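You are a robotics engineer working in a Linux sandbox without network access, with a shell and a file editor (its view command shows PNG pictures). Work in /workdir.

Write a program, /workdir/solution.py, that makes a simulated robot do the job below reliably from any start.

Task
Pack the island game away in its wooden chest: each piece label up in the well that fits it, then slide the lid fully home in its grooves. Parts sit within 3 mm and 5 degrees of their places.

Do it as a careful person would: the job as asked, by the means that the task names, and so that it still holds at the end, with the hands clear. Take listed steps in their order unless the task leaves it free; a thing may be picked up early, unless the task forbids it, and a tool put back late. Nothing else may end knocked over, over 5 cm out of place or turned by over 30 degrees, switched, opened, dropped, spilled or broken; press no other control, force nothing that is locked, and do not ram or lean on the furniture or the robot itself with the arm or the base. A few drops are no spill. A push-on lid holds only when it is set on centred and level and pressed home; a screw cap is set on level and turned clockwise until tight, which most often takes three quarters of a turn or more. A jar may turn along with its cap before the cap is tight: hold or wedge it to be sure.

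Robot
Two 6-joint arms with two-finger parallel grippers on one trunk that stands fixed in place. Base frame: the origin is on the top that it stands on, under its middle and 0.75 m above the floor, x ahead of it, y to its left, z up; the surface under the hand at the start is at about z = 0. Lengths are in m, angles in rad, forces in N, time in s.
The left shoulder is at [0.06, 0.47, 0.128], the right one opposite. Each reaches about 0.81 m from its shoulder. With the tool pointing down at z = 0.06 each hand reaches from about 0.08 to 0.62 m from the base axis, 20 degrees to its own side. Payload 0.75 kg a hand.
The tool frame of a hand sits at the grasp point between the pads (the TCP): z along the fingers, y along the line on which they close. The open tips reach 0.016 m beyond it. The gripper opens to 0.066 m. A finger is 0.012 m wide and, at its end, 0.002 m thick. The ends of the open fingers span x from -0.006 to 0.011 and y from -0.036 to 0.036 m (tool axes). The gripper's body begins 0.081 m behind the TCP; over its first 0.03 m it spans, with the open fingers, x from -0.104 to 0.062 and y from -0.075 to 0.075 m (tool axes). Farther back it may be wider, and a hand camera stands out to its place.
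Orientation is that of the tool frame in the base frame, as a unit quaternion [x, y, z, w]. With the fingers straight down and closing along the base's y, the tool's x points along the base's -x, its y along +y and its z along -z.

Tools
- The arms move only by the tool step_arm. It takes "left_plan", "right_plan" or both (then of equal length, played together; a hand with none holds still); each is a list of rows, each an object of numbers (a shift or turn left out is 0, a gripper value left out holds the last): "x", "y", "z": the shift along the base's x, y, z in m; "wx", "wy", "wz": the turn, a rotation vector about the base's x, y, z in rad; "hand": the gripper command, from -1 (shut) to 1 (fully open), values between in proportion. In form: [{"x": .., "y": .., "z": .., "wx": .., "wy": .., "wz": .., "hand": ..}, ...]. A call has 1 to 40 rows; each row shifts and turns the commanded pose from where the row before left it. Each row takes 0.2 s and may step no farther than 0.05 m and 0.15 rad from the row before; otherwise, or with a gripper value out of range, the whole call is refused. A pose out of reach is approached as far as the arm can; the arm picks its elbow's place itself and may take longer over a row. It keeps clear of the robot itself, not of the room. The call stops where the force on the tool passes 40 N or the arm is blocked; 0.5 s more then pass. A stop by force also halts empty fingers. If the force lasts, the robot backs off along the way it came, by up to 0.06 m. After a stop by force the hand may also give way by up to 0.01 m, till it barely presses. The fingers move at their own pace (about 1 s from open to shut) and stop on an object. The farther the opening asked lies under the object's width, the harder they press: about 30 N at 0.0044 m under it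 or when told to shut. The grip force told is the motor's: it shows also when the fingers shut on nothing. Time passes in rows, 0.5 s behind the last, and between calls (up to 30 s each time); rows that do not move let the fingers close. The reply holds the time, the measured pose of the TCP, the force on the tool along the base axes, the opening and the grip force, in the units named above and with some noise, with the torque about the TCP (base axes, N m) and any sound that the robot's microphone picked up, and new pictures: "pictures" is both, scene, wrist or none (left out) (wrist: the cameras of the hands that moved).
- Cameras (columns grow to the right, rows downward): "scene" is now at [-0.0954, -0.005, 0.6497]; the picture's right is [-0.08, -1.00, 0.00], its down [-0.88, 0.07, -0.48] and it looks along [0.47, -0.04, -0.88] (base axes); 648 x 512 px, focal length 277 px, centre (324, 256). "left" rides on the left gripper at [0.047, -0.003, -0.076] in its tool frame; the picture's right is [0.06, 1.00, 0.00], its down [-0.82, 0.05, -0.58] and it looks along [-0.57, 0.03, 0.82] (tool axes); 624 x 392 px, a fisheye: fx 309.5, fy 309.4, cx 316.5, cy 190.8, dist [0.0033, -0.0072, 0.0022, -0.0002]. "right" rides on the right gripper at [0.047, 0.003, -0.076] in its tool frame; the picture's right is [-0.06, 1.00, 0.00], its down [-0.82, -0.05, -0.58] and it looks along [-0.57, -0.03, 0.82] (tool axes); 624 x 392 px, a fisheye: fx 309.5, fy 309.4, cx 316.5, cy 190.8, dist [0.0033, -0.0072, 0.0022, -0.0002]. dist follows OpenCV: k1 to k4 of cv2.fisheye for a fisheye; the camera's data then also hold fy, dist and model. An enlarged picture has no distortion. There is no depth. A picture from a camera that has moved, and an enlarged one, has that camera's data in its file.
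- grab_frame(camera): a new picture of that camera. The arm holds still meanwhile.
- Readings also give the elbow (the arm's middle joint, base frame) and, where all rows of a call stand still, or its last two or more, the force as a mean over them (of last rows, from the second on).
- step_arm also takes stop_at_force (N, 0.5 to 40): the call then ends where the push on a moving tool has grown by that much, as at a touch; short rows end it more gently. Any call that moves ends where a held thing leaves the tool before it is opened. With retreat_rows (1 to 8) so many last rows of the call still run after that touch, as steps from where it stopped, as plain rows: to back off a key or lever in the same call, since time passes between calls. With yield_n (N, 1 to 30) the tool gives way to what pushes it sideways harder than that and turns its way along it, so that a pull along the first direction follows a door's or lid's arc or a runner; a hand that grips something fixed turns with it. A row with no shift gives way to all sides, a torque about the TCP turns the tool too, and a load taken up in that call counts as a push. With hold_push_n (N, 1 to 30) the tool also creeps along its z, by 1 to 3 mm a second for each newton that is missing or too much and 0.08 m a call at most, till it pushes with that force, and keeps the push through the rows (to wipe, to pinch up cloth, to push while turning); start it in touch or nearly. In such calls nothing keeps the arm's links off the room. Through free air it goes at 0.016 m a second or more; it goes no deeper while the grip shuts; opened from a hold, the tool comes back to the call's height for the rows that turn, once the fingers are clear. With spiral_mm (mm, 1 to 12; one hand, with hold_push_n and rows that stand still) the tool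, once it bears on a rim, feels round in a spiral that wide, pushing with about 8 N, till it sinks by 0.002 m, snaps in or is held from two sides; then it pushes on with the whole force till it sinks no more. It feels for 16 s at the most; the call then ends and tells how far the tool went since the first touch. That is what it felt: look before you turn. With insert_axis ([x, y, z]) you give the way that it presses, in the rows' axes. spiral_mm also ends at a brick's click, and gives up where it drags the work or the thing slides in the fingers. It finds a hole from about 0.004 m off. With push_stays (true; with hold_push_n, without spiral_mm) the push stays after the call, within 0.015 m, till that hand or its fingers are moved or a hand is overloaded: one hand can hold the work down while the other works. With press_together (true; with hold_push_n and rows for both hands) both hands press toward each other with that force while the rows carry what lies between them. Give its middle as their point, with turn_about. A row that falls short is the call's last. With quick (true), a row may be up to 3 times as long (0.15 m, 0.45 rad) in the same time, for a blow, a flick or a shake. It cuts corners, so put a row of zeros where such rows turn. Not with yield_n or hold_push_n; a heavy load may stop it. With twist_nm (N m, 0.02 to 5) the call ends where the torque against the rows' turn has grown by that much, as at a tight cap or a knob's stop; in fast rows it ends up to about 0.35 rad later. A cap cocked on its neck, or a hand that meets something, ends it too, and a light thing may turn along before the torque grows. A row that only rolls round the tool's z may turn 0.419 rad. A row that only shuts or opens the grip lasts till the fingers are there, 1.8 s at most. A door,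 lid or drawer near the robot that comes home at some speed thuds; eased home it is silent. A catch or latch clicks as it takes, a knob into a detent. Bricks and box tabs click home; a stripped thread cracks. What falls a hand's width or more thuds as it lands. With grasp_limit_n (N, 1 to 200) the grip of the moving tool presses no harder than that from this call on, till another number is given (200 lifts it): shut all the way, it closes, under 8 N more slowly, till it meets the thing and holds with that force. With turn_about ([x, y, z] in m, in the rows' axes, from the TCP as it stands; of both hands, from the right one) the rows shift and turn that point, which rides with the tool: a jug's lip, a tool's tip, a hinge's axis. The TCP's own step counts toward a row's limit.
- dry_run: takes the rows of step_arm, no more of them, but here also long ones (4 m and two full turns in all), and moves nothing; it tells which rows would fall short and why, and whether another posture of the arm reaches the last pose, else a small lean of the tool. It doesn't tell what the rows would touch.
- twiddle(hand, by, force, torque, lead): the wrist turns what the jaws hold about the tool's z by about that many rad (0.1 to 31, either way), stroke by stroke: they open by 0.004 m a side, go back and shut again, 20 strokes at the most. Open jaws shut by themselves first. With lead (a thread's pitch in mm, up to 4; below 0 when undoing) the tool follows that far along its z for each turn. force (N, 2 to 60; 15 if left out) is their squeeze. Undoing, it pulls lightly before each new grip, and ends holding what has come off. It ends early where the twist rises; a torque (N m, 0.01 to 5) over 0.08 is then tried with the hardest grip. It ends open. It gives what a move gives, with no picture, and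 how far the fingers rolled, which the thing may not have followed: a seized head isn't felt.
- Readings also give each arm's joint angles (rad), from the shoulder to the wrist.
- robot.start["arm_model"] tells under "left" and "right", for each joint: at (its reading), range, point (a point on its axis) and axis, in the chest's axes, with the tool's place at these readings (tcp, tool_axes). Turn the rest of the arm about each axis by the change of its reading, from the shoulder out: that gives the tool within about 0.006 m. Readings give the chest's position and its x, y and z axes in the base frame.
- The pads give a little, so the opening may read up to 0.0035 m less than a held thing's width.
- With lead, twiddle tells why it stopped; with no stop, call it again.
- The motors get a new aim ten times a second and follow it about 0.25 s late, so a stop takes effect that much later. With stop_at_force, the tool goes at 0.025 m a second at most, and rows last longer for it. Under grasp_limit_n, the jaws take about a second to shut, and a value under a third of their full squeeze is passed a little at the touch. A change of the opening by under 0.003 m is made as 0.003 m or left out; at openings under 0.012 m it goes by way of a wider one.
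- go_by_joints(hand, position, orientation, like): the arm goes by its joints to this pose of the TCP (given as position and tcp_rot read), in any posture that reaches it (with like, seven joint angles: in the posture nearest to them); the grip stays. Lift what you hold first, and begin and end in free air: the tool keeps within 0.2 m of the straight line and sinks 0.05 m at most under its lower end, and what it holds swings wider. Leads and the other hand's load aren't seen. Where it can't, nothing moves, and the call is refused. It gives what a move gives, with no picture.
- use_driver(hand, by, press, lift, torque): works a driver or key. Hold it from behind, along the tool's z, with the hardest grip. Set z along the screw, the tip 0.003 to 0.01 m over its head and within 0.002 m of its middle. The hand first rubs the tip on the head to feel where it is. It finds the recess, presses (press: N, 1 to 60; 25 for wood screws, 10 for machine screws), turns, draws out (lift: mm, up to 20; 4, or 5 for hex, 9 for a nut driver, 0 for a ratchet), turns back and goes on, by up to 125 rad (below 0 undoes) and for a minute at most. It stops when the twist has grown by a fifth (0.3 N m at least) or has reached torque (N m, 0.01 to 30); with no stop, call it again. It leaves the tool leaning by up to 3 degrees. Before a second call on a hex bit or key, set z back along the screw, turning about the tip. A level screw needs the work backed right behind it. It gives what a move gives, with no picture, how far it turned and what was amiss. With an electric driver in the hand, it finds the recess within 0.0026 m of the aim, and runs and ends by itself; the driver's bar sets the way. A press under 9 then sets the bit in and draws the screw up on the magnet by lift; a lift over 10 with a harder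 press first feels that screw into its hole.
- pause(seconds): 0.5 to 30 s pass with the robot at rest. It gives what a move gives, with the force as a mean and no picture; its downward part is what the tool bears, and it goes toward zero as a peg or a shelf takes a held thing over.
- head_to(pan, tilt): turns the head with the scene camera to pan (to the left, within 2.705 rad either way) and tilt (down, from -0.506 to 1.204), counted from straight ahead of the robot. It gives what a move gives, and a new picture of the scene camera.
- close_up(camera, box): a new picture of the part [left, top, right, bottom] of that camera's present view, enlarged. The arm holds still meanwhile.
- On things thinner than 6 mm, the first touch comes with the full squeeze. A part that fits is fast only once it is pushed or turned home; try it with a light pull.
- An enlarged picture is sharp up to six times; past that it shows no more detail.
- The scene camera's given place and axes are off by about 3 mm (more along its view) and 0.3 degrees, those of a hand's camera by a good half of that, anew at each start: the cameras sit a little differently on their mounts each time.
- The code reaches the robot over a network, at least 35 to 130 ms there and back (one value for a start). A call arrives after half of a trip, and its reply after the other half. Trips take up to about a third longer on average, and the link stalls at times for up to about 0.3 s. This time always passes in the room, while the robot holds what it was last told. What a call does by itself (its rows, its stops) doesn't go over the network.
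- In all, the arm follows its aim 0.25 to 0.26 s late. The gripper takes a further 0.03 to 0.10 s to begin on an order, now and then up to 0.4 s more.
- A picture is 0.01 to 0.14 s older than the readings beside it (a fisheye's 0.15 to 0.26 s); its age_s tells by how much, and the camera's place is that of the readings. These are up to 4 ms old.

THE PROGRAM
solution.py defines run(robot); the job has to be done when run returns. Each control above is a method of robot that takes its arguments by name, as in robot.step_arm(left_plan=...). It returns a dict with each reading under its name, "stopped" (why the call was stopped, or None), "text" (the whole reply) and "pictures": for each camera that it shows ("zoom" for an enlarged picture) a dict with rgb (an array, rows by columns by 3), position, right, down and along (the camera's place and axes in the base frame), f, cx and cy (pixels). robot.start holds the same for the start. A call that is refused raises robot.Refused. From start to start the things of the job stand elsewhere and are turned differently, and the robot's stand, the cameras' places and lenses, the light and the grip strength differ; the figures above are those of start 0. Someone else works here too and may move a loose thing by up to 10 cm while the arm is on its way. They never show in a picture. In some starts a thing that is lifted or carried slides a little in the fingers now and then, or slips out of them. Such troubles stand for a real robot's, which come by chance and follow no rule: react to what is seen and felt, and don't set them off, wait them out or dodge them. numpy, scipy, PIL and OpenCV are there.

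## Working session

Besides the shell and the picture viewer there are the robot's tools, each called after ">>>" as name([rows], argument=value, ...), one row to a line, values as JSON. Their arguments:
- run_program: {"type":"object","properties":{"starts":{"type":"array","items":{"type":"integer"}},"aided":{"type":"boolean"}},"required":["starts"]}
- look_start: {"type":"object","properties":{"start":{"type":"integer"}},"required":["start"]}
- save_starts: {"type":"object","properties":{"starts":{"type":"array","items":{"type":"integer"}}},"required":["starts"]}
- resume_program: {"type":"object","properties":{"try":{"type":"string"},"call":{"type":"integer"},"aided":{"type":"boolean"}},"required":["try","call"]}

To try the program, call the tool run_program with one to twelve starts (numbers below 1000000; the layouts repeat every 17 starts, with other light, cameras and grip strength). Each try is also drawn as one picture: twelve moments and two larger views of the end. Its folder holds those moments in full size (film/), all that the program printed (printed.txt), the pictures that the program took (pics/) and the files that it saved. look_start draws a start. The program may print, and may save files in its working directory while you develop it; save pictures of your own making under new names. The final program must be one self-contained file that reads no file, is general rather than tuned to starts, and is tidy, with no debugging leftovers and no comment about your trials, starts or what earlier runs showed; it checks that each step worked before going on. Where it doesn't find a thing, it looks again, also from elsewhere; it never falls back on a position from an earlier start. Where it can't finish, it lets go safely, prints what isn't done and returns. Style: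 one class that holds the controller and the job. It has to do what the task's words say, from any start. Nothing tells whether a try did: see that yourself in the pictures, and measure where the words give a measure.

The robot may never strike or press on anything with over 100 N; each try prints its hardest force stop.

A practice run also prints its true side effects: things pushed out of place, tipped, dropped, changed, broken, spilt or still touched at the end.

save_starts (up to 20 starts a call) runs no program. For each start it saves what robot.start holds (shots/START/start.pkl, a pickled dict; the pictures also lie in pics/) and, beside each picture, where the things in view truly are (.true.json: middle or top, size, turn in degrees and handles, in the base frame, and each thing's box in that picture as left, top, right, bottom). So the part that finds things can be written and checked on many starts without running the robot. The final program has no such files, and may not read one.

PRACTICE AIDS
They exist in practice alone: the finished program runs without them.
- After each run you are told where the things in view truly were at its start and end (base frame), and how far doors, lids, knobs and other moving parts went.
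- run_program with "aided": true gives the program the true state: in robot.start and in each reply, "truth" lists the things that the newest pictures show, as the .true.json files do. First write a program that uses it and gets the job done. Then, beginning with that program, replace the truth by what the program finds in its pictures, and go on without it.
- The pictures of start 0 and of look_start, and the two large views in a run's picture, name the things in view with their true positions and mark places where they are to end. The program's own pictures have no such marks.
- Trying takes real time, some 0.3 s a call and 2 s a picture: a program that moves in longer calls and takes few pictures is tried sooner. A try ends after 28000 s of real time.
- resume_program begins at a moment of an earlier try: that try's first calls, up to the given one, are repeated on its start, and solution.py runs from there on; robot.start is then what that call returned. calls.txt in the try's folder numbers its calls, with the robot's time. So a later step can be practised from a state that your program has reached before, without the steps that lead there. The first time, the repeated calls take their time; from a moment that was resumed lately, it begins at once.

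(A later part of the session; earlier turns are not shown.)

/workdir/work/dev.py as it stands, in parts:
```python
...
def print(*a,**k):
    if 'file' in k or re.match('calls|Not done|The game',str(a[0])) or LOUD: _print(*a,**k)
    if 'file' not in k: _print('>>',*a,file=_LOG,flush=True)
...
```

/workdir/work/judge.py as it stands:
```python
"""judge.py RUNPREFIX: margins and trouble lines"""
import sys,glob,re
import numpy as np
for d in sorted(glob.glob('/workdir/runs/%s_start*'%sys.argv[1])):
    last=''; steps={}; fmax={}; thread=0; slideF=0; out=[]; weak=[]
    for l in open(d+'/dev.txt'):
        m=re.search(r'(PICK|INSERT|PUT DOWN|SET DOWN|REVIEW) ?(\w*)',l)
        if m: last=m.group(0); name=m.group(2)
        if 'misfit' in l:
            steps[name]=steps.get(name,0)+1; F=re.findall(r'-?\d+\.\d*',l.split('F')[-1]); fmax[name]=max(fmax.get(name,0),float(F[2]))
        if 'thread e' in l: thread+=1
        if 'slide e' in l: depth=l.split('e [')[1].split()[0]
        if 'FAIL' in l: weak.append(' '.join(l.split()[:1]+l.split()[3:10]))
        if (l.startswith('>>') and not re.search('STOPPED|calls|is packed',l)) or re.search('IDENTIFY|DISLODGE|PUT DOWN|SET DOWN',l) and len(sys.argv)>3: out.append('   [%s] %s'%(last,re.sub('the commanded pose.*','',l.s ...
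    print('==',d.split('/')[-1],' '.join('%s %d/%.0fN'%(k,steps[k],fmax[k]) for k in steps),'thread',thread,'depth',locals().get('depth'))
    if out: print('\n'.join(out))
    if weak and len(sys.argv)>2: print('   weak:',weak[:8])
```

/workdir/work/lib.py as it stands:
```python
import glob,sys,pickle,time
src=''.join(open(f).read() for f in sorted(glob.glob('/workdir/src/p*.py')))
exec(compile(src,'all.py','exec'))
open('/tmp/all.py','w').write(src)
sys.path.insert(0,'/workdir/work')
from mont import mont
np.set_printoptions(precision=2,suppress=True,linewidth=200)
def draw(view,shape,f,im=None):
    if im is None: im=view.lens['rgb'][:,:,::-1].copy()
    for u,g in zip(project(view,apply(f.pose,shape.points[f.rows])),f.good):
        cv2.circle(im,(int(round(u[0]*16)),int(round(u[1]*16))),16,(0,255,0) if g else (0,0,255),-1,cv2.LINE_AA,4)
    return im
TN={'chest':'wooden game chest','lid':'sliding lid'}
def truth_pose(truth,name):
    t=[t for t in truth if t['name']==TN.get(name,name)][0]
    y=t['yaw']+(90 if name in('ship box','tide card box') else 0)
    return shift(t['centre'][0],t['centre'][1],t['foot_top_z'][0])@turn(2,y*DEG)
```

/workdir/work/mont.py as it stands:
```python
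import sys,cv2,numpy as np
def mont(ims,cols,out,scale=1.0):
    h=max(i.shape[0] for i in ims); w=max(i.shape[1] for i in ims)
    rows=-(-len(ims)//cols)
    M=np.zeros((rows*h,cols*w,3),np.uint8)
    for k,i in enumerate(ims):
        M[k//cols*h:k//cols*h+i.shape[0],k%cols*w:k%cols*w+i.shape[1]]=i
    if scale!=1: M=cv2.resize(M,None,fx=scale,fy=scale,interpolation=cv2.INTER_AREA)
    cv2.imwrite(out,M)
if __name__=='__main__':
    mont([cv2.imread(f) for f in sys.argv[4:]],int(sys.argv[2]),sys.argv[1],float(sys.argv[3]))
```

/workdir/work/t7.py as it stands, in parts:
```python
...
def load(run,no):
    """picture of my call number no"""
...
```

```bash
cd /workdir && python3 work/judge.py 019 w v 2>&1 | head -220
```

```text
== 019_start1 ship 13/4N pawn 13/2N coin 13/2N map 13/1N dice 15/6N sand 12/13N thread 0 depth None
   [PICK ship] >> SABOTAGE ship box
   [PICK ship] #26 t91 IDENTIFY ship box 4 True vs truth [0.6 2.5 0.7] tilt 46 est tilt 46
   [PUT DOWN ship] #32 t124 PUT DOWN ship box [ 174.1 -351.5    0. ]
   [PICK pawn] >> SABOTAGE pawn box
   [PICK pawn] #76 t250 IDENTIFY pawn box 4 True vs truth [2.3 1.3 0.4] tilt 0 est tilt 0
   [PICK coin] >> SABOTAGE coin tin
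   [PICK coin] #112 t350 IDENTIFY coin tin 4 True vs truth [ 1.5  2.  -0. ] tilt 34 est tilt 32
   [PUT DOWN coin] #118 t380 PUT DOWN coin tin [149.4  36.4   0. ]
   [PICK map] >> SABOTAGE map tile box
   [PICK map] #159 t486 IDENTIFY map tile box 4 True vs truth [3.7 5.3 0.3] tilt 30 est tilt 30
   [INSERT map] >> the map tile box is not seen in the hand
   [INSERT map] #171 t548 IDENTIFY map tile box 4 True vs truth [ 0.1  3.6 -0.4] tilt 89 est tilt 88
   [PUT DOWN map] #175 t573 PUT DOWN map tile box [117.3 119.1  22. ]
   [PUT DOWN map] #185 t605 PUT DOWN map tile box [ 159.4 -285.7   42. ]
   [PUT DOWN map] >> stopped in row 9 (right hand): the force on the tool passed its limit at 44 N (the readings are from after the stop); 
   [PUT DOWN map] #189 t617 PUT DOWN map tile box [ 120.  -206.1   22. ]
   [PUT DOWN map] #200 t653 PUT DOWN map tile box [ 90.  126.4  42. ]
   [PUT DOWN map] #211 t680 PUT DOWN map tile box [124.7  84.8   0. ]
   [PUT DOWN dice] #241 t741 PUT DOWN dice cup [149.4 -36.4   0. ]
   [PICK dice] >> the dice cup is not where it was
   [PICK dice] #257 t805 IDENTIFY dice cup 4 True vs truth [-0.4 -0.6  1. ] tilt 0 est tilt 2
   [PICK dice] #263 t847 IDENTIFY dice cup 4 True vs truth [-0.6 -0.6  0.4] tilt 0 est tilt 2
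   [PICK dice] >> SABOTAGE dice cup
   [PICK dice] #279 t915 IDENTIFY dice cup 4 True vs truth [2.2 2.  0.7] tilt 32 est tilt 31
   [PICK tide] >> SABOTAGE tide card box
   [PICK tide] #319 t1038 IDENTIFY tide card box 4 True vs truth [0.3 2.7 0.2] tilt 38 est tilt 37
   [PICK tide] #319 t1038 DISLODGE tide card box
   [PICK tide] #329 t1104 IDENTIFY tide card box 4 True vs truth [ 1.6  1.9 -0.2] tilt 38 est tilt 36
   [PICK tide] #329 t1104 DISLODGE tide card box
   [PICK tide] #339 t1169 IDENTIFY tide card box 4 True vs truth [ 1.7  2.2 -0.4] tilt 38 est tilt 37
   [PICK tide] #339 t1169 DISLODGE tide card box
   [PICK tide] #348 t1227 IDENTIFY tide card box 4 True vs truth [2.  1.8 0.3] tilt 38 est tilt 36
   [PICK tide] #348 t1227 DISLODGE tide card box
   [PICK tide] #357 t1287 IDENTIFY tide card box 4 True vs truth [-15.1  11.6  -7.3] tilt 39 est tilt 40
   [PICK tide] #357 t1287 DISLODGE tide card box
   [PICK tide] #367 t1351 IDENTIFY tide card box 4 True vs truth [2.5 2.8 0.1] tilt 39 est tilt 37
   [PICK tide] #367 t1351 DISLODGE tide card box
   [PICK tide] #377 t1415 IDENTIFY tide card box 4 True vs truth [ 2.3  0.6 -1.2] tilt 38 est tilt 37
   [PICK tide] #377 t1415 DISLODGE tide card box
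   [PICK tide] #388 t1482 IDENTIFY tide card box 4 True vs truth [3.4 0.8 0.1] tilt 38 est tilt 37
   [PICK tide] #388 t1482 DISLODGE tide card box
   [PICK sand] >> the sand timer is not where it was
   [PICK sand] #399 t1549 IDENTIFY sand timer 4 True vs truth [ 21.2  -9.8 -20.5] tilt 0 est tilt 2
   [PICK sand] #404 t1583 IDENTIFY sand timer 4 True vs truth [ 6.9  2.2 -0.6] tilt 0 est tilt 1
   [PICK sand] >> SABOTAGE sand timer
   [PICK sand] #419 t1645 IDENTIFY sand timer 4 True vs truth [3.5 2.1 0. ] tilt 72 est tilt 71
   [PUT DOWN sand] #424 t1669 PUT DOWN sand timer [347.1 -87.1  16.9]
   [PUT DOWN sand] #435 t1703 PUT DOWN sand timer [100. 303.  44.]
   [PUT DOWN sand] #444 t1728 PUT DOWN sand timer [198.8 -36.4   0. ]
   [REVIEW] #477 t1824 IDENTIFY tide card box 4 True vs truth [2.2 0.6 0.3] tilt 38 est tilt 36
   [REVIEW] #477 t1824 DISLODGE tide card box
   [REVIEW] #486 t1878 IDENTIFY tide card box 4 True vs truth [2.8 0.7 0.8] tilt 39 est tilt 37
   [REVIEW] #486 t1878 DISLODGE tide card box
   [REVIEW] #495 t1931 IDENTIFY tide card box 4 True vs truth [3.1 1.5 0.9] tilt 39 est tilt 37
   [REVIEW] #495 t1931 DISLODGE tide card box
   [REVIEW] #506 t1995 IDENTIFY tide card box 4 True vs truth [ 5.2 11.3 -2.3] tilt 38 est tilt 39
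   [REVIEW] #506 t1995 DISLODGE tide card box
   [REVIEW] #515 t2051 IDENTIFY tide card box 4 True vs truth [ 3.8 13.2 -3. ] tilt 38 est tilt 38
   [REVIEW] #515 t2051 DISLODGE tide card box
   [REVIEW] #526 t2115 IDENTIFY tide card box 4 True vs truth [ 0.8 19.2 -5.1] tilt 39 est tilt 33
   [REVIEW] #526 t2115 DISLODGE tide card box
   [REVIEW] #536 t2178 IDENTIFY tide card box 4 True vs truth [3.4 1.4 1.3] tilt 38 est tilt 37
   [REVIEW] #536 t2178 DISLODGE tide card box
   [REVIEW] #544 t2229 IDENTIFY tide card box 4 True vs truth [-0.8 11.5 -0.8] tilt 39 est tilt 37
   [REVIEW] #544 t2229 DISLODGE tide card box
   [REVIEW] #552 t2282 IDENTIFY tide card box 4 True vs truth [3.9 1.9 1.8] tilt 39 est tilt 37
   [REVIEW] #552 t2282 DISLODGE tide card box
   [REVIEW] >> the chest has moved
   [REVIEW] #563 t2348 IDENTIFY tide card box 4 True vs truth [4.1 2.  2.1] tilt 38 est tilt 37
   [REVIEW] #563 t2348 DISLODGE tide card box
   [REVIEW] #571 t2400 IDENTIFY tide card box 4 True vs truth [5.2 2.1 1.6] tilt 39 est tilt 38
   [REVIEW] #571 t2400 DISLODGE tide card box
   [REVIEW] #579 t2452 IDENTIFY tide card box 4 True vs truth [4.8 1.7 1.6] tilt 39 est tilt 38
   [REVIEW] #579 t2452 DISLODGE tide card box
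   [REVIEW] #587 t2506 IDENTIFY tide card box 4 True vs truth [5.  2.6 1.8] tilt 39 est tilt 38
   [REVIEW] #587 t2506 DISLODGE tide card box
   [REVIEW] #595 t2565 IDENTIFY tide card box 4 True vs truth [  3.1 -13.8   2.2] tilt 41 est tilt 40
   [REVIEW] #595 t2565 DISLODGE tide card box
   [REVIEW] #603 t2619 IDENTIFY tide card box 4 True vs truth [5.6 2.4 2. ] tilt 41 est tilt 40
   [REVIEW] #603 t2619 DISLODGE tide card box
   [REVIEW] #611 t2674 IDENTIFY tide card box 4 True vs truth [5.9 3.2 2.4] tilt 42 est tilt 41
   [REVIEW] #611 t2674 DISLODGE tide card box
   [REVIEW] #619 t2728 IDENTIFY tide card box 4 True vs truth [5.8 4.3 2.2] tilt 41 est tilt 40
   [REVIEW] #619 t2728 DISLODGE tide card box
   [REVIEW] #627 t2782 IDENTIFY tide card box 4 True vs truth [6.6 4.7 2.3] tilt 41 est tilt 40
   [REVIEW] #627 t2782 DISLODGE tide card box
   [REVIEW] >> the chest has moved
   [REVIEW] >> Not done: the tide card box is not in its well; the lid is not home
   weak: ['#26 left ship box FAIL sup 0.36 con', '#164 left map tile box held FAIL sup', '#164 left map tile box held FAIL sup', '#249 right dice cup FAIL sup 0.03 con', '#329 right chest FAIL sup 0.40 con 0.24', '#357 head chest FAIL sup 0.37 con 0.19', '#357 right tide card box FAIL sup 0.21', '#357 right tide card box FAIL sup 0.19']
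== 019_start126 ship 10/1N pawn 12/2N coin 12/8N map 13/9N dice 16/6N tide 12/2N sand 12/10N thread 15 depth -222.
   [PICK ship] >> stopped in row 15 (left hand): the held thing left the tool; 
   [PICK ship] #23 t82 IDENTIFY ship box 4 True vs truth [1.1 2.8 0.6] tilt 0 est tilt 6
   [PICK ship] #29 t126 IDENTIFY ship box 4 True vs truth [-1.3  3.5  0.7] tilt 0 est tilt 0
   [PICK ship] >> SABOTAGE ship box
   [PICK ship] #44 t192 IDENTIFY ship box 4 True vs truth [-1.6  3.6  0.4] tilt 0 est tilt 0
   [PICK pawn] >> SABOTAGE pawn box
   [PICK pawn] #80 t308 IDENTIFY pawn box 4 True vs truth [-3.4 -0.4 -0.5] tilt 56 est tilt 56
   [PUT DOWN pawn] #84 t334 PUT DOWN pawn box [ 100.  -157.6    0. ]
   [PICK coin] >> SABOTAGE coin tin
   [PICK coin] #125 t439 IDENTIFY coin tin 4 True vs truth [-3.3 -0.1 -0.6] tilt 0 est tilt 6
   [PICK map] >> SABOTAGE map tile box
   [PICK map] #162 t552 IDENTIFY map tile box 4 True vs truth [-3.5  1.5  0.4] tilt 0 est tilt 0
   [PUT DOWN dice] #188 t617 PUT DOWN dice cup [149.4 -36.4   0. ]
   [PICK dice] >> SABOTAGE dice cup
   [PICK dice] #210 t694 IDENTIFY dice cup 4 True vs truth [-3.6  0.3  0. ] tilt 37 est tilt 36
   [PICK tide] >> SABOTAGE tide card box
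   [PICK tide] #251 t821 IDENTIFY tide card box 4 True vs truth [-4.   0.9  0.4] tilt 0 est tilt 1
   [INSERT tide] >> stopped in row 8 (left hand): the held thing left the tool; 
   [INSERT tide] #265 t893 IDENTIFY tide card box 4 True vs truth [-2.   0.7 -1.7] tilt 48 est tilt 48
   [INSERT tide] #265 t893 DISLODGE tide card box
   [INSERT tide] #276 t960 IDENTIFY tide card box 4 True vs truth [-4.6  0.5  0.5] tilt 43 est tilt 43
   [PICK tide] >> missed the tide card box
   [PICK tide] #290 t1022 IDENTIFY tide card box 4 True vs truth [-5.2 -0.3  2.4] tilt 89 est tilt 63
   [PICK tide] #290 t1022 DISLODGE tide card box
   [PICK tide] #300 t1086 IDENTIFY tide card box 4 True vs truth [-4.3  1.4  0.2] tilt 89 est tilt 89
   [PUT DOWN tide] #306 t1116 PUT DOWN tide card box [ 122.  -206.1   10.5]
   [PUT DOWN tide] #318 t1155 PUT DOWN tide card box [149.4 228.1  31. ]
   [PUT DOWN tide] #327 t1180 PUT DOWN tide card box [ 100.  -278.8    0. ]
   [PICK sand] >> SABOTAGE sand timer
   [PICK sand] #369 t1299 IDENTIFY sand timer 4 True vs truth [-4.6  0.2  0.3] tilt 0 est tilt 2
   weak: ['#215 right dice cup held FAIL sup 0.21', '#290 right tide card box FAIL sup 0.28', '#290 right tide card box FAIL sup 0.22', '#291 left tide card box FAIL sup 0.34']
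== 019_start4 ship 13/10N pawn 6/2N coin 18/6N map 15/3N dice 16/3N sand 13/2N thread 0 depth -222.
   [PICK ship] >> SABOTAGE ship box
   [PICK ship] #25 t94 IDENTIFY ship box 4 True vs truth [1.  4.6 0.3] tilt 45 est tilt 44
   [PICK ship] #25 t94 DISLODGE ship box
   [PICK ship] #33 t151 IDENTIFY ship box 4 True vs truth [0.2 4.3 0.5] tilt 41 est tilt 40
   [PICK ship] #33 t151 DISLODGE ship box
   [PICK ship] #41 t211 IDENTIFY ship box 4 True vs truth [0.4 3.6 0.5] tilt 0 est tilt 1
   [INSERT ship] >> stopped in row 12 (left hand): the held thing left the tool; 
   [INSERT ship] #55 t277 IDENTIFY ship box 4 True vs truth [0.8 3.7 0.5] tilt 46 est tilt 45
   [PICK ship] >> missed the ship box
   [PICK ship] #70 t353 IDENTIFY ship box 4 True vs truth [ 0.  -2.  -1.3] tilt 0 est tilt 1
   [PICK pawn] >> SABOTAGE pawn box
   [PICK pawn] #108 t477 IDENTIFY pawn box 4 True vs truth [ 0.2 -0.4 -0.2] tilt 42 est tilt 41
   [PICK pawn] >> missed the pawn box
   [PICK pawn] #123 t545 IDENTIFY pawn box 4 True vs truth [-1.8  1.6 -0.6] tilt 53 est tilt 52
   [PICK pawn] >> missed the pawn box
   [PICK pawn] #138 t614 IDENTIFY pawn box 4 True vs truth [-2.6  2.6 -0.5] tilt 34 est tilt 34
   [INSERT pawn] >> stopped in row 1 (right hand): the held thing left the tool; 
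   [INSERT pawn] #159 t690 IDENTIFY pawn box 4 True vs truth [-2.8  2.4  0.4] tilt 0 est tilt 0
   [PICK coin] >> SABOTAGE coin tin
   [PICK coin] #176 t764 IDENTIFY coin tin 4 True vs truth [-2.2  2.1  0.8] tilt 35 est tilt 34
   [PICK map] >> the map tile box has moved
   [PUT DOWN map] #210 t849 PUT DOWN map tile box [124.7 -60.6   0. ]
   [PUT DOWN map] >> stopped in row 7 (left hand): the held thing left the tool; 
   [PUT DOWN map] #217 t874 IDENTIFY map tile box 2 True vs truth [-2.2  2.1  1.1] tilt 0 est tilt 0
   [PICK map] >> SABOTAGE map tile box
   [PICK map] #235 t948 IDENTIFY map tile box 4 True vs truth [-1.8  1.7  1. ] tilt 11 est tilt 11
   [PICK dice] >> left hand out of reach, approached as far as the arm can
   [PICK tide] >> SABOTAGE tide card box
   [PICK tide] #299 t1109 IDENTIFY tide card box 4 True vs truth [-2.3  2.2  0.6] tilt 47 est tilt 46
   [PICK tide] #299 t1109 DISLODGE tide card box
   [PICK tide] #307 t1164 IDENTIFY tide card box 4 True vs truth [6.5 5.9 1.9] tilt 38 est tilt 36
   [PICK tide] #307 t1164 DISLODGE tide card box
   [PICK tide] #317 t1231 IDENTIFY tide card box 4 True vs truth [-3.   2.8  0. ] tilt 38 est tilt 37
   [PICK tide] #323 t1278 IDENTIFY tide card box 4 True vs truth [-3.   2.2 -0. ] tilt 38 est tilt 38
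   [PICK tide] #323 t1278 DISLODGE tide card box
   [PICK tide] #333 t1350 IDENTIFY tide card box 4 True vs truth [-3.5  3.9  3.5] tilt 40 est tilt 38
   [INSERT tide] >> the tide card box is not seen in the hand
   [INSERT tide] #349 t1436 IDENTIFY tide card box 4 True vs truth [-3.9  4.2  0.5] tilt 42 est tilt 41
   [INSERT tide] #349 t1436 DISLODGE tide card box
   [INSERT tide] #361 t1513 IDENTIFY tide card box 4 False
   [INSERT tide] #374 t1562 IDENTIFY tide card box 4 True vs truth [-2.9  2.6  0.2] tilt 42 est tilt 41
   [INSERT tide] #374 t1562 DISLODGE tide card box
   [INSERT tide] #385 t1629 IDENTIFY tide card box 4 True vs truth [-2.5  2.3 -0.3] tilt 38 est tilt 37
   [INSERT tide] #385 t1629 DISLODGE tide card box
   [INSERT tide] #394 t1686 IDENTIFY tide card box 4 True vs truth [-2.5  1.7 -0.1] tilt 38 est tilt 37
   [INSERT tide] #394 t1686 DISLODGE tide card box
   [PICK sand] >> the sand timer is not where it was
   [PICK sand] #406 t1758 IDENTIFY sand timer 4 True vs truth [-2.6  1.3  0.6] tilt 0 est tilt 1
   [PICK sand] #411 t1796 IDENTIFY sand timer 4 True vs truth [-3.1  0.7  1.3] tilt 0 est tilt 1
   [PICK sand] >> SABOTAGE sand timer
   [PICK sand] #427 t1864 IDENTIFY sand timer 4 True vs truth [-3.2  1.4  0.7] tilt 72 est tilt 71
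   [PUT DOWN sand] #431 t1889 PUT DOWN sand timer [ 100.  -228.1   12. ]
   [PUT DOWN sand] >> #432 heard thud
   [PUT DOWN sand] >> stopped in row 18 (right hand): the held thing left the tool; 
   [PUT DOWN sand] #440 t1927 IDENTIFY sand timer 4 True vs truth [-3.4  0.9 -0.1] tilt 90 est tilt 90
   [PUT DOWN sand] #444 t1951 PUT DOWN sand timer [ 100.  -184.1   11.9]
   [PUT DOWN sand] >> stopped in row 6 (right hand): the held thing left the tool; 
   [PUT DOWN sand] #453 t1986 IDENTIFY sand timer 4 True vs truth [-2.8  1.3 -0.2] tilt 90 est tilt 90
   [PUT DOWN sand] #457 t2010 PUT DOWN sand timer [ 100.  -184.1   12. ]
   [PUT DOWN sand] #466 t2031 PUT DOWN sand timer [ 100.  -184.1   12. ]
   [PUT DOWN sand] #476 t2054 PUT DOWN sand timer [272.9 206.1  49. ]
   [REVIEW] #511 t2157 IDENTIFY tide card box 4 True vs truth [-3.8  1.8 -0. ] tilt 38 est tilt 37
   [REVIEW] #511 t2157 DISLODGE tide card box
   [REVIEW] #520 t2214 IDENTIFY tide card box 4 True vs truth [-3.5  1.3  0. ] tilt 38 est tilt 37
   [REVIEW] #520 t2214 DISLODGE tide card box
   [REVIEW] #531 t2280 IDENTIFY tide card box 4 True vs truth [-3.1  1.5  0. ] tilt 38 est tilt 37
   [REVIEW] #531 t2280 DISLODGE tide card box
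   [REVIEW] #540 t2335 IDENTIFY tide card box 4 True vs truth [-2.8  2.   0.1] tilt 39 est tilt 38
   [REVIEW] #540 t2335 DISLODGE tide card box
   [REVIEW] #551 t2400 IDENTIFY tide card box 4 True vs truth [-3.1  1.8 -0.1] tilt 38 est tilt 38
   [REVIEW] #551 t2400 DISLODGE tide card box
   [REVIEW] #560 t2460 IDENTIFY tide card box 4 True vs truth [-4.1  1.5 -0.2] tilt 39 est tilt 37
   [REVIEW] #560 t2460 DISLODGE tide card box
   [REVIEW] #569 t2516 IDENTIFY tide card box 4 True vs truth [-4.2  1.4  0. ] tilt 39 est tilt 38
   [REVIEW] #569 t2516 DISLODGE tide card box
   [REVIEW] #578 t2573 IDENTIFY tide card box 4 True vs truth [-3.9  0.9 -0.1] tilt 39 est tilt 39
   [REVIEW] #578 t2573 DISLODGE tide card box
   [REVIEW] #587 t2631 IDENTIFY tide card box 4 True vs truth [-4.   1.1  0. ] tilt 40 est tilt 39
   [REVIEW] #587 t2631 DISLODGE tide card box
   [REVIEW] #598 t2702 IDENTIFY tide card box 4 True vs truth [-3.7  1.3 -0. ] tilt 39 est tilt 38
   [REVIEW] #598 t2702 DISLODGE tide card box
   [REVIEW] #609 t2770 IDENTIFY tide card box 4 True vs truth [-3.8  1.5  0.2] tilt 38 est tilt 38
   [REVIEW] #609 t2770 DISLODGE tide card box
   [REVIEW] #618 t2830 IDENTIFY tide card box 4 True vs truth [-4.   0.9  0.1] tilt 38 est tilt 38
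   [REVIEW] #618 t2830 DISLODGE tide card box
   [REVIEW] #626 t2888 IDENTIFY tide card box 4 True vs truth [-3.   1.2  0.1] tilt 39 est tilt 39
   [REVIEW] #626 t2888 DISLODGE tide card box
   [REVIEW] #634 t2942 IDENTIFY tide card box 4 True vs truth [-3.6  0.7  0.1] tilt 38 est tilt 38
   [REVIEW] #634 t2942 DISLODGE tide card box
   [REVIEW] #642 t3004 IDENTIFY tide card box 4 True vs truth [-2.9  0.6  0.2] tilt 38 est tilt 38
   [REVIEW] #642 t3004 DISLODGE tide card box
   [REVIEW] #650 t3063 IDENTIFY tide card box 4 True vs truth [-3.9  0.7  0.6] tilt 38 est tilt 37
   [REVIEW] #650 t3063 DISLODGE tide card box
   [REVIEW] #658 t3120 IDENTIFY tide card box 4 True vs truth [-18.6  -4.1  -0.7] tilt 39 est tilt 38
   [REVIEW] #658 t3120 DISLODGE tide card box
   [REVIEW] #666 t3175 IDENTIFY tide card box 4 True vs truth [-3.9  0.7  0.8] tilt 43 est tilt 43
   [REVIEW] #666 t3175 DISLODGE tide card box
```

View /workdir/runs/019_start1/film.png

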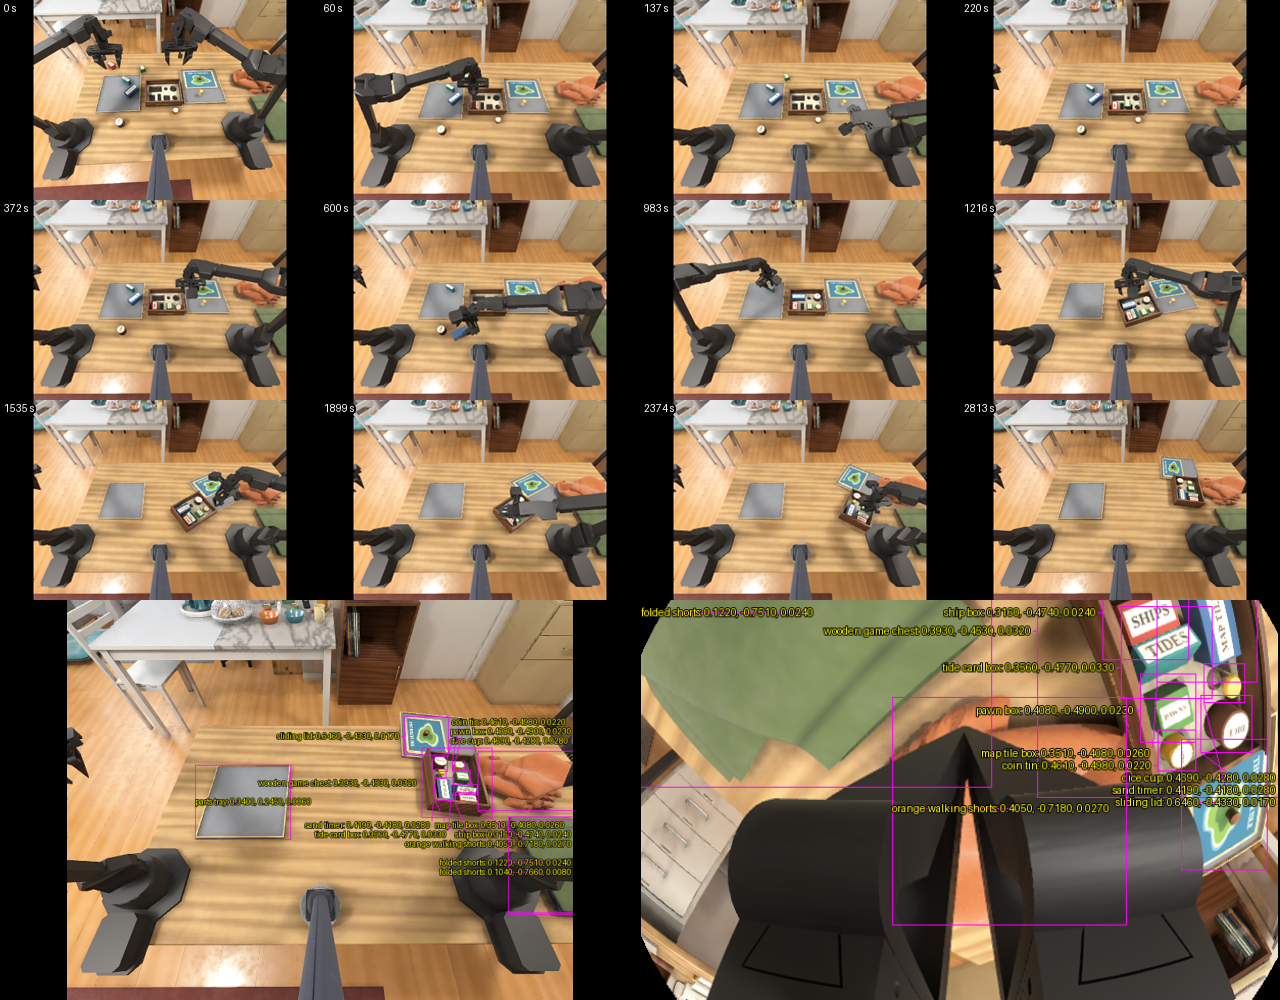

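```bash
cd /workdir && awk '/^#17[1-9] |^#18[0-9] |^#19[0-9] |^#20[0-9] |^#21[0-3] /' runs/019_start1/dev.txt | grep -v "see .* chest" | cut -c1-230 | head -70; cat work/replay.py; cat work/judge.py
```

```text
#171 t548   see left map tile box  OK sup 0.66 con 0.44 n56 surp 0 inn [-0.7 -1.  -1.3] [-1.6  0.6  0.3] vs truth [ 0.   3.5 -1. ] tilt 89
#171 t548   see left map tile box  OK sup 0.75 con 0.25 n83 surp 0 inn [ 0.3 -0.   0.6] [0.1 0.1 0. ] vs truth [ 0.2  3.6 -0.3] tilt 89
#171 t548   see left map tile box  OK sup 0.84 con 0.55 n46 surp 0 inn [ 0.2  0.2 -0.1] [-0.1 -0.3 -0.1] vs truth [ 0.3  3.7 -0.3] tilt 89
#171 t548   see head map tile box  OK sup 0.93 con 0.57 n95 surp 0 inn [ 0.2 -0.3 -0.9] [-0.   0.9 -0.2] vs truth [ 0.1  3.6 -0.4] tilt 89
#171 t548 IDENTIFY map tile box 4 True vs truth [ 0.1  3.6 -0.4] tilt 89 est tilt 88
#171 t548 PICK map tile box left lean 0 w 40 cost 6.0 onward 41.2 q [-1.1  0.7  1.   0.   1.4  0.6]
#172 t568   see left map tile box  OK sup 0.81 con 0.57 n67 surp 0 inn [ 0.2 -0.8 -0.9] [ 0.2 -0.1  0.1] vs truth [ 0.1  3.6 -0.5] tilt 89
#173 t570   see left map tile box  OK sup 0.81 con 0.55 n67 surp 6 inn [-0.1  0.6  0.5] [ 0.2 -0.  -0. ] vs truth [ 0.1  3.6 -0.4] tilt 89
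#175 t573   held gap 39.6 force 10.7 grip err [-0.1  0.7  0.9  0.  -0.2  0.1]
#175 t573 PUT DOWN map tile box [117.3 119.1  22. ]
#176 t577   see left map tile box held OK sup 0.86 con 0.55 n73 surp 0 inn [1.  0.4 0.4] [-0.4 -0.  -0.1] vs truth [-1.  -0.8 -0.4] tilt 92
#180 t584   see left map tile box  OK sup 0.90 con 0.63 n54 surp 0 inn [ 1.1  0.2 -0.9] [-0.   0.3 -0.2] vs truth [-0.7 -1.7 -0.3] tilt 89
#181 t592 PICK map tile box right lean 40 w 40 cost 2.2 onward 21.2 q [ 1.3  0.6  1.5  0.8  0.7 -1.2]
#182 t600   see right map tile box  OK sup 0.88 con 0.39 n47 surp 4 inn [ 3.7  4.7 -0.1] [-0.2  0.7  0.4] vs truth [ 1.1  0.1 -0.4] tilt 89
#183 t602   see right map tile box  OK sup 0.90 con 0.37 n53 surp 4 inn [-0.8  0.2 -0. ] [-0.   0.2  0.1] vs truth [ 1.1  0.1 -0.5] tilt 89
#185 t605   held gap 39.6 force 11.4 grip err [1.5 2.  0.8 0.  0.  0.2]
#185 t605 PUT DOWN map tile box [ 159.4 -285.7   42. ]
#186 t611   see right map tile box held OK sup 0.79 con 0.61 n53 surp 247 inn [ 2.2 -2.1 -6. ] [20.7 16.   0.1] vs truth [5.9 3.8 1.6] tilt 100
#189 t617 PUT DOWN map tile box [ 120.  -206.1   22. ]
#190 t622   see right map tile box held OK sup 0.82 con 0.43 n55 surp 380 inn [-1.3  2.3 -0.5] [2.8 2.  0. ] vs truth [6.5 0.5 1.5] tilt 88
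#194 t629   see right map tile box  OK sup 0.91 con 0.55 n49 surp 0 inn [0.5 1.3 1.2] [-0.5  0.7  0.7] vs truth [ 6.7 -0.   0.5] tilt 89
#195 t637 PICK map tile box left lean 40 w 40 cost 2.2 onward 21.2 q [-1.5  0.8  1.1 -0.   0.5  0.1]
#197 t648   see left map tile box  OK sup 0.89 con 0.52 n49 surp 2 inn [ 0.9 -2.6 -1.3] [ 0.2  0.8 -1.1] vs truth [ 8.8 -1.4  0.5] tilt 89
#198 t650   see left map tile box  OK sup 0.88 con 0.49 n55 surp 1 inn [-0.2  0.1  0.7] [-0.2  0.3 -0.1] vs truth [ 9.1 -1.4  0.3] tilt 89
#200 t653   held gap 39.6 force 10.6 grip err [ 1.4 -1.4  1.2  0.2  0.2  0.6]
#200 t653 PUT DOWN map tile box [ 90.  126.4  42. ]
#201 t660   see left map tile box held OK sup 0.63 con 0.49 n47 surp 1 inn [ 1.4 -0.6 -1.2] [ 0.  -1.  -0.2] vs truth [-1.5  2.  -2.8] tilt 91
#205 t666   see left map tile box  OK sup 0.71 con 0.45 n84 surp 0 inn [-0.6  0.5 -3.3] [-0.3 -0.8 -0.1] vs truth [-2.3  1.4 -0.7] tilt 89
#205 t666 PICK map tile box left lean -40 w 44 cost 3.2 onward 4.9 q [-1.4  0.6  1.4 -0.2  1.8 -0.3]
#206 t672   see left map tile box  OK sup 0.44 con 0.35 n84 surp 2 inn [ 0.1  0.4 -0.3] [1.  0.6 0.8] vs truth [-1.8  0.1 -0.5] tilt 89
#207 t674   see left map tile box  OK sup 0.80 con 0.60 n84 surp 22 inn [4.3 2.3 0.8] [0.4 0.1 0.2] vs truth [ 2.5  2.  -0.4] tilt 89
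#208 t675   see left map tile box  OK sup 0.82 con 0.63 n84 surp 12 inn [-0.3  0.4  0.6] [ 0.7  0.3 -0.3] vs truth [ 2.5  1.3 -0.5] tilt 89
#211 t680   held gap 43.2 force 11.6 grip err [-0.9  0.1  0.1 -0.2  0.1  0.1]
#211 t680 PUT DOWN map tile box [124.7  84.8   0. ]
#212 t686   see left map tile box held OK sup 0.61 con 0.17 n69 surp 3 inn [ 1.7 -1.1  0.2] [0.4 0.4 0.2] vs truth [ 5.7 -4.5  1.7] tilt 3
"""replay(run, upto) -> Dev packer fed with the logged replies; raises End at call upto"""
import os
exec(open('/workdir/work/lib.py').read())
os.makedirs('/tmp/replay%d'%os.getpid(),exist_ok=True); os.chdir('/tmp/replay%d'%os.getpid())
exec(open('/workdir/work/dev.py').read())
class End(BaseException): pass
class Replay:
    class Refused(Exception): pass
    def __init__(s,run,upto):
        s.log=pickle.load(open('/workdir/runs/%s/log.pkl'%run,'rb')); s.upto=upto; s.k=0; s.start=s.log[0][3]
        files=[f for f in sorted(glob.glob('/workdir/runs/%s/pics/*.png'%run),key=lambda f:int(os.path.basename(f).split('_')[0])) if '/000_' not in f]
        for e in s.log[1:]:
            for cam,p in e[3]['pictures'].items():
                p['file']=files.pop(0); assert cam in p['file'],(cam,p['file'])
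    def __getattr__(s,name):
        def call(**kw):
            s.k+=1
            if s.k>=min(s.upto+1,len(s.log)): raise End('end')
            n,nm,k0,r=s.log[s.k]
            if nm!=name or k0.get('pictures')!=kw.get('pictures'): raise End('diverged at %d: %s vs %s'%(n,nm,name))
            for p in r['pictures'].values(): p['rgb']=cv2.imread(p['file'])[:,:,::-1].copy()
            return r
        return call
def replay(run,upto=9999,cls=None):
    p=(cls or Dev)(_Rec(Replay(run,upto)))
    try: p.work()
    except End as e: _print(run,e)
    return p
def freeze(p,view,thing,slack):
    v=Record(**{k:x for k,x in vars(view).items() if k not in('rgb','maps','im')})
    st={k:x for k,x in vars(p).items() if k not in('robot','overview','lastfit')}
    return pickle.dumps((st,v,thing.name,slack,p.robot.n,dict(p.robot.truth)))
def thaw(b):
    st,v,name,slack,n,truth=pickle.loads(b); p=Packer.__new__(Packer); vars(p).update(st)
    v.rgb=v.lens['rgb'].astype(np.float32); v.maps=colour_maps(v.rgb)
    p.chest.shape,p.lid.shape=chest_shape(),lid_shape()
    for t in p.pieces: t.shape=piece_shape(t.name)
    return p,v,[t for t in p.things if t.name==name][0],slack,n,truth
"""judge.py RUNPREFIX: margins and trouble lines"""
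import sys,glob,re
import numpy as np
for d in sorted(glob.glob('/workdir/runs/%s_start*'%sys.argv[1])):
    last=''; steps={}; fmax={}; thread=0; slideF=0; out=[]; weak=[]
    for l in open(d+'/dev.txt'):
        m=re.search(r'(PICK|INSERT|PUT DOWN|SET DOWN|REVIEW) ?(\w*)',l)
        if m: last=m.group(0); name=m.group(2)
        if 'misfit' in l:
            steps[name]=steps.get(name,0)+1; F=re.findall(r'-?\d+\.\d*',l.split('F')[-1]); fmax[name]=max(fmax.get(name,0),float(F[2]))
        if 'thread e' in l: thread+=1
        if 'slide e' in l: depth=l.split('e [')[1].split()[0]
        if 'FAIL' in l: weak.append(' '.join(l.split()[:1]+l.split()[3:10]))
        if (l.startswith('>>') and not re.search('STOPPED|calls|is packed',l)) or re.search('IDENTIFY|DISLODGE|PUT DOWN|SET DOWN',l) and len(sys.argv)>3: out.append('   [%s] %s'%(last,re.sub('the commanded pose.*','',l.strip())[:130]))
    print('==',d.split('/')[-1],' '.join('%s %d/%.0fN'%(k,steps[k],fmax[k]) for k in steps),'thread',thread,'depth',locals().get('depth'))
    if out: print('\n'.join(out))
    if weak and len(sys.argv)>2: print('   weak:',weak[:8])
```

```bash
cd /workdir && grep -n -B7 -A1 "missed" runs/019_start4/dev.txt runs/019_start126/dev.txt | grep -v "see .* chest" | cut -c1-250 | sed 's/runs.019_//; s/dev.txt//'
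```

```text
start4/-63-#55 t277   see left ship box  OK sup 0.58 con 0.39 n52 surp 0 inn [ 0.1 -0.1 -0.1] [-0.1 -0.1  0. ] vs truth [0.8 3.8 0.6] tilt 46
start4/-64-#55 t277   see head ship box  OK sup 0.93 con 0.59 n90 surp 0 inn [ 0.3 -0.1 -0.3] [-0.2 -0.3 -0.1] vs truth [0.8 3.7 0.5] tilt 46
start4/-65-#55 t277 IDENTIFY ship box 4 True vs truth [0.8 3.7 0.5] tilt 46 est tilt 45
start4/-67-#56 t300 PICK ship box right lean -0 w 36 cost 5.7 onward 21.4 q [1.1 0.4 1.8 1.1 0.4 0. ]
start4/-68-#57 t305   see right ship box  OK sup 0.53 con 0.39 n42 surp 6 inn [ 5.2 -0.9 -1.9] [-0.4  0.8  0.6] vs truth [0.8 3.7 0.5] tilt 46
start4/-69-#58 t306   see right ship box  OK sup 0.84 con 0.66 n44 surp 7 inn [ 1.4 -0.9  0.1] [-0.4 -0.1  0.5] vs truth [1.  3.7 0.5] tilt 46
start4/:70:>> missed the ship box
--
start4/-123-#108 t477   see right pawn box  OK sup 0.92 con 0.69 n92 surp 0 inn [-0.5  1.3  1.5] [ 0.1  0.3 -0.1] vs truth [ 3.  -2.8  0.1] tilt 42
start4/-124-#108 t477   see right pawn box  OK sup 0.70 con 0.59 n56 surp 0 inn [-0.   0.1 -0.3] [-0.   0.  -0.1] vs truth [ 2.9 -2.7  0. ] tilt 42
start4/-125-#108 t477   see head pawn box  OK sup 0.90 con 0.69 n92 surp 0 inn [-1.   5.6 -0.6] [-0.6 -0.  -0.9] vs truth [ 0.2 -0.4 -0.2] tilt 42
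start4/-126-#108 t477 IDENTIFY pawn box 4 True vs truth [ 0.2 -0.4 -0.2] tilt 42 est tilt 41
start4/-127-#108 t477 PICK pawn box right lean -12 w 40 cost 2.0 onward 0.1 q [ 1.2  0.2  2.  -0.   0.4 -2.1]
start4/-128-#110 t503   see right pawn box  OK sup 0.82 con 0.65 n84 surp 1 inn [-0.4 -1.3 -0.9] [-0.4 -0.3 -0.3] vs truth [ 0.1 -0.4 -0.2] tilt 42
start4/-129-#111 t505   see right pawn box  OK sup 0.81 con 0.67 n85 surp 1 inn [ 0.1 -0.3  0.1] [ 0.1 -0.1 -0.2] vs truth [ 0.  -0.4 -0.2] tilt 42
start4/:130:>> missed the pawn box
--
start4/-137-#123 t545   see right pawn box  OK sup 0.64 con 0.60 n56 surp 0 inn [-0.1  0.   0.1] [ 0.3  0.  -0.1] vs truth [-2.   1.6 -0.7] tilt 53
start4/-138-#123 t545   see head pawn box  OK sup 0.82 con 0.67 n78 surp 0 inn [0.7 0.2 0.1] [0.1 0.1 0.2] vs truth [-1.8  1.6 -0.6] tilt 53
start4/-139-#123 t545 IDENTIFY pawn box 4 True vs truth [-1.8  1.6 -0.6] tilt 53 est tilt 52
start4/-140-#123 t545 PICK pawn box left lean 8 w 34 cost 3.1 onward 21.2 q [-1.   0.4  1.8 -0.9  0.5 -0.1]
start4/-141-#124 t566   see left pawn box  OK sup 0.70 con 0.69 n48 surp 94 inn [ 7.2  3.1 -2. ] [ 1.2 -4.   5.9] vs truth [-2.   0.9 -0.7] tilt 53
start4/-142-#125 t567   see left pawn box  OK sup 0.78 con 0.69 n50 surp 38 inn [ 1.1 -0.6 -1.6] [ 0.2 -0.1 -2.8] vs truth [-1.4  0.1 -0.7] tilt 53
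start4/-143-#126 t569   see left pawn box  OK sup 0.77 con 0.68 n30 surp 23 inn [ 1.1 -1.8  0.2] [ 0.   0.1 -1.3] vs truth [-0.3 -0.7 -0.7] tilt 53
start4/:144:>> missed the pawn box
--
start126/-324-#276 t960   see right tide card box  OK sup 0.91 con 0.63 n108 surp 0 inn [-0.1  0.4  0.4] [ 1.7  0.8 -0.5] vs truth [-4.6  0.4  0.3] tilt 43
start126/-325-#276 t960   see right tide card box  OK sup 0.69 con 0.52 n97 surp 0 inn [-0.1  0.2  0.1] [ 0.1  0.1 -0. ] vs truth [-4.6  0.5  0.4] tilt 43
start126/-326-#276 t960   see head tide card box  OK sup 0.78 con 0.57 n101 surp 0 inn [ 0.3 -0.1  0.2] [ 0.1  0.  -0. ] vs truth [-4.6  0.5  0.5] tilt 43
start126/-327-#276 t960 IDENTIFY tide card box 4 True vs truth [-4.6  0.5  0.5] tilt 43 est tilt 43
start126/-328-#276 t960 PICK tide card box right lean -4 w 21 cost 44.8 onward 3.3 q [0.9 0.3 1.9 0.9 0.6 0.1]
start126/-329-#277 t984   see right tide card box  OK sup 0.91 con 0.69 n88 surp 0 inn [-0.5 -0.3 -0.2] [0.2 0.1 0.1] vs truth [-4.6  0.5  0.4] tilt 43
start126/-330-#278 t986   see right tide card box  OK sup 0.89 con 0.68 n88 surp 5 inn [-0.1 -0.6 -0.4] [ 0.1  0.  -0. ] vs truth [-4.6  0.4  0.4] tilt 43
start126/:331:>> missed the tide card box
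```

```bash
cd /workdir && cat > work/calls.py <<'EOF'
"""calls.py run a b: readings of calls a..b"""
import sys,pickle,numpy as np
np.set_printoptions(precision=1,suppress=True,linewidth=200)
log=pickle.load(open('/workdir/runs/%s/log.pkl'%sys.argv[1],'rb'))
for n,name,kw,r in log[int(sys.argv[2]):int(sys.argv[3])+1]:
    side=[s for s in('left','right') if s+'_plan' in kw]
    if not side: print(n,name); continue
    s=side[0]; rows=kw[s+'_plan']; d=np.sum([[x.get(k,0) for k in 'xyz'] for x in rows],0)*1e3
    print(n,s,'rows',len(rows),'d',d,'hand',[round(x['hand'],2) for x in rows if 'hand' in x],'pos',np.array(r[s+'_position'])*1e3,'F',np.array(r[s+'_wrist_force']),'gap %.1f'%(r[s+'_finger_gap']*1e3),'gf',r[s+'_gripper_force'],r['stopped'] or '')
EOF
python3 work/calls.py 019_start4 57 62; echo; python3 work/calls.py 019_start4 110 115; echo; python3 work/calls.py 019_start4 124 130; echo; python3 work/calls.py 019_start126 277 282; echo; python3 work/calls.py 019_start1 320 324; python3 work/calls.py 019_start1 330 334;  python3 work/mont.py /tmp/m.png 2 1 runs/019_start4/v058.jpg runs/019_start4/v111.jpg runs/019_start4/v126.jpg runs/019_start126/v278.jpg
```

```text
57 right rows 17 d [-23.5  82.8 -65.7] hand [0.27] pos [254.8  24.3  91.4] F [-0.2  0.1  2.3] gap 42.1 gf 0.1 
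58 right rows 4 d [  3.3   0.7 -23.6] hand [] pos [257.9  25.2  68.3] F [0.6 0.3 1.3] gap 42.1 gf 0.0 
59 right rows 4 d [  1.1  -0.8 -22.9] hand [] pos [258.2  24.6  45.5] F [0.6 1.2 1.9] gap 42.1 gf 0.0 
60 right rows 1 d [0. 0. 0.] hand [-1.0] pos [260.6  22.9  44.7] F [-1.5 -6.3 11.6] gap 10.7 gf 12.4 
61 right rows 1 d [0. 0. 0.] hand [0.27] pos [260.4  23.2  44.5] F [ 0.3 -0.9  1.3] gap 42.1 gf 0.0 
62 right rows 4 d [0. 0. 0.] hand [] pos [260.5  23.1  44.1] F [ 0.3 -1.2  0.5] gap 42.1 gf 0.0 

110 right rows 8 d [-56.3  40.1 -25.6] hand [] pos [243.4 -45.7  91.1] F [0.5 0.7 2.5] gap 50.2 gf 0.1 
111 right rows 4 d [ -0.    1.1 -18. ] hand [] pos [243.4 -45.1  72.8] F [0.9 0.6 2.4] gap 50.2 gf 0.1 
112 right rows 4 d [ -0.6   0.5 -21.8] hand [] pos [242.6 -44.4  51.8] F [-0.2  1.2  1.7] gap 50.2 gf 0.0 
113 right rows 1 d [0. 0. 0.] hand [-1.0] pos [241.6 -43.3  51.7] F [-0.1 -0.6  4.2] gap 43.4 gf 9.7 
114 right rows 1 d [0. 0. 0.] hand [0.52] pos [241.5 -43.9  50.5] F [0.4 0.  0.1] gap 50.4 gf 0.0 
115 right rows 4 d [0. 0. 0.] hand [] pos [241.5 -44.3  49.8] F [ 0. -1.  1.] gap 50.4 gf 0.1 

124 left rows 31 d [ -22.1 -635.6 -108.5] hand [0.52] pos [254.4 -21.3  98. ] F [0.5 0.3 1.2] gap 49.7 gf 0.0 
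125 left rows 4 d [  2.9  -0.4 -18.9] hand [] pos [256.9 -22.1  79.2] F [ 0.5 -0.6  2.4] gap 49.7 gf 0.0 
126 left rows 3 d [ 5.  -3.9  4.3] hand [] pos [259.6 -23.8  79.6] F [-1.9  3.1  0.1] gap 49.7 gf 0.0 
127 left rows 4 d [ -1.1   3.4 -29. ] hand [] pos [258.9 -23.6  54.5] F [-0.7 -0.2  3.2] gap 49.4 gf 0.0 
128 left rows 1 d [0. 0. 0.] hand [-1.0] pos [258.6 -22.9  53.4] F [-1.1  0.8  4.3] gap 37.7 gf 9.5 
129 left rows 1 d [0. 0. 0.] hand [0.52] pos [257.9 -24.4  54.5] F [-1.9 -0.4  6.6] gap 49.7 gf 0.2 
130 left rows 4 d [0. 0. 0.] hand [] pos [257.9 -24.5  54.5] F [-1.8  1.5  7.2] gap 49.9 gf 0.0 

277 right rows 29 d [   5.4  583.6 -126.2] hand [-0.18] pos [279.4 -41.5  85.3] F [0.8 0.9 1.3] gap 27.3 gf 0.1 
278 right rows 3 d [ 2.6 -0.2 -6.8] hand [] pos [279.7 -40.9  77.6] F [0.1 0.4 0.8] gap 27.3 gf 0.1 
279 right rows 4 d [ -0.9  -0.5 -21.9] hand [] pos [279.5 -41.   58.7] F [0.4 0.2 4.2] gap 26.9 gf 0.1 
280 right rows 2 d [1.4 3.7 1.7] hand [] pos [279.8 -39.3  58.1] F [-1.1 -2.4  3.9] gap 26.9 gf 0.0 
281 right rows 1 d [0. 0. 0.] hand [-1.0] pos [278.9 -40.3  54.2] F [-1.  -0.4  0.4] gap 0.0 gf 0.4 
282 right rows 1 d [0. 0. 0.] hand [-0.18] pos [279.1 -38.2  55.8] F [-1.3  2.   4.5] gap 25.7 gf 0.1 

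320 left rows 32 d [  20.1 -603.5 -112.4] hand [-1.0] pos [298.4  19.7  95.4] F [ 0.7 -0.9  2.5] gap 0.0 gf 2.4 
321 left rows 22 d [-39.6 -45.  -32.4] hand [] pos [263.1 -18.7  58.5] F [0.3 9.5 0.8] gap 0.0 gf 2.9 
322 left rows 4 d [ 0.7 -1.3 53. ] hand [] pos [259.  -22.2  87.9] F [-0.4  1.2 -3.2] gap 0.0 gf 3.2 
323 left rows 31 d [ 19.7 650.   94.3] hand [] pos [278.5 622.3 213. ] F [ 1.  -0.4  2.1] gap 0.0 gf 2.3 
324 right rows 34 d [-27.  659.4 -60.7] hand [1.0] pos [235.   42.4 126. ] F [2.3 8.2 0.6] gap 66.0 gf 0.0 
330 left rows 33 d [  -5.8 -625.6 -116.1] hand [-1.0] pos [274.   -1.7  93.5] F [ 0.7 -0.8  1.4] gap 0.0 gf 2.4 
331 left rows 21 d [-43.7 -47.5 -25.2] hand [] pos [236.3 -43.3  65.8] F [1.3 9.8 3.8] gap 0.0 gf 3.3 
332 left rows 4 d [ 0.1 -1.  50. ] hand [] pos [228.7 -47.   91.3] F [-0.5  0.1 -2.9] gap 0.0 gf 3.2 
333 left rows 33 d [ 49.5 675.2  91.1] hand [] pos [278.8 622.6 213. ] F [0.4 0.2 1.9] gap 0.0 gf 2.7 
334 right rows 34 d [-49.1 635.2 -84.9] hand [1.0] pos [213.   17.7 129.4] F [0.4 1.1 1.7] gap 66.0 gf 0.1 
```

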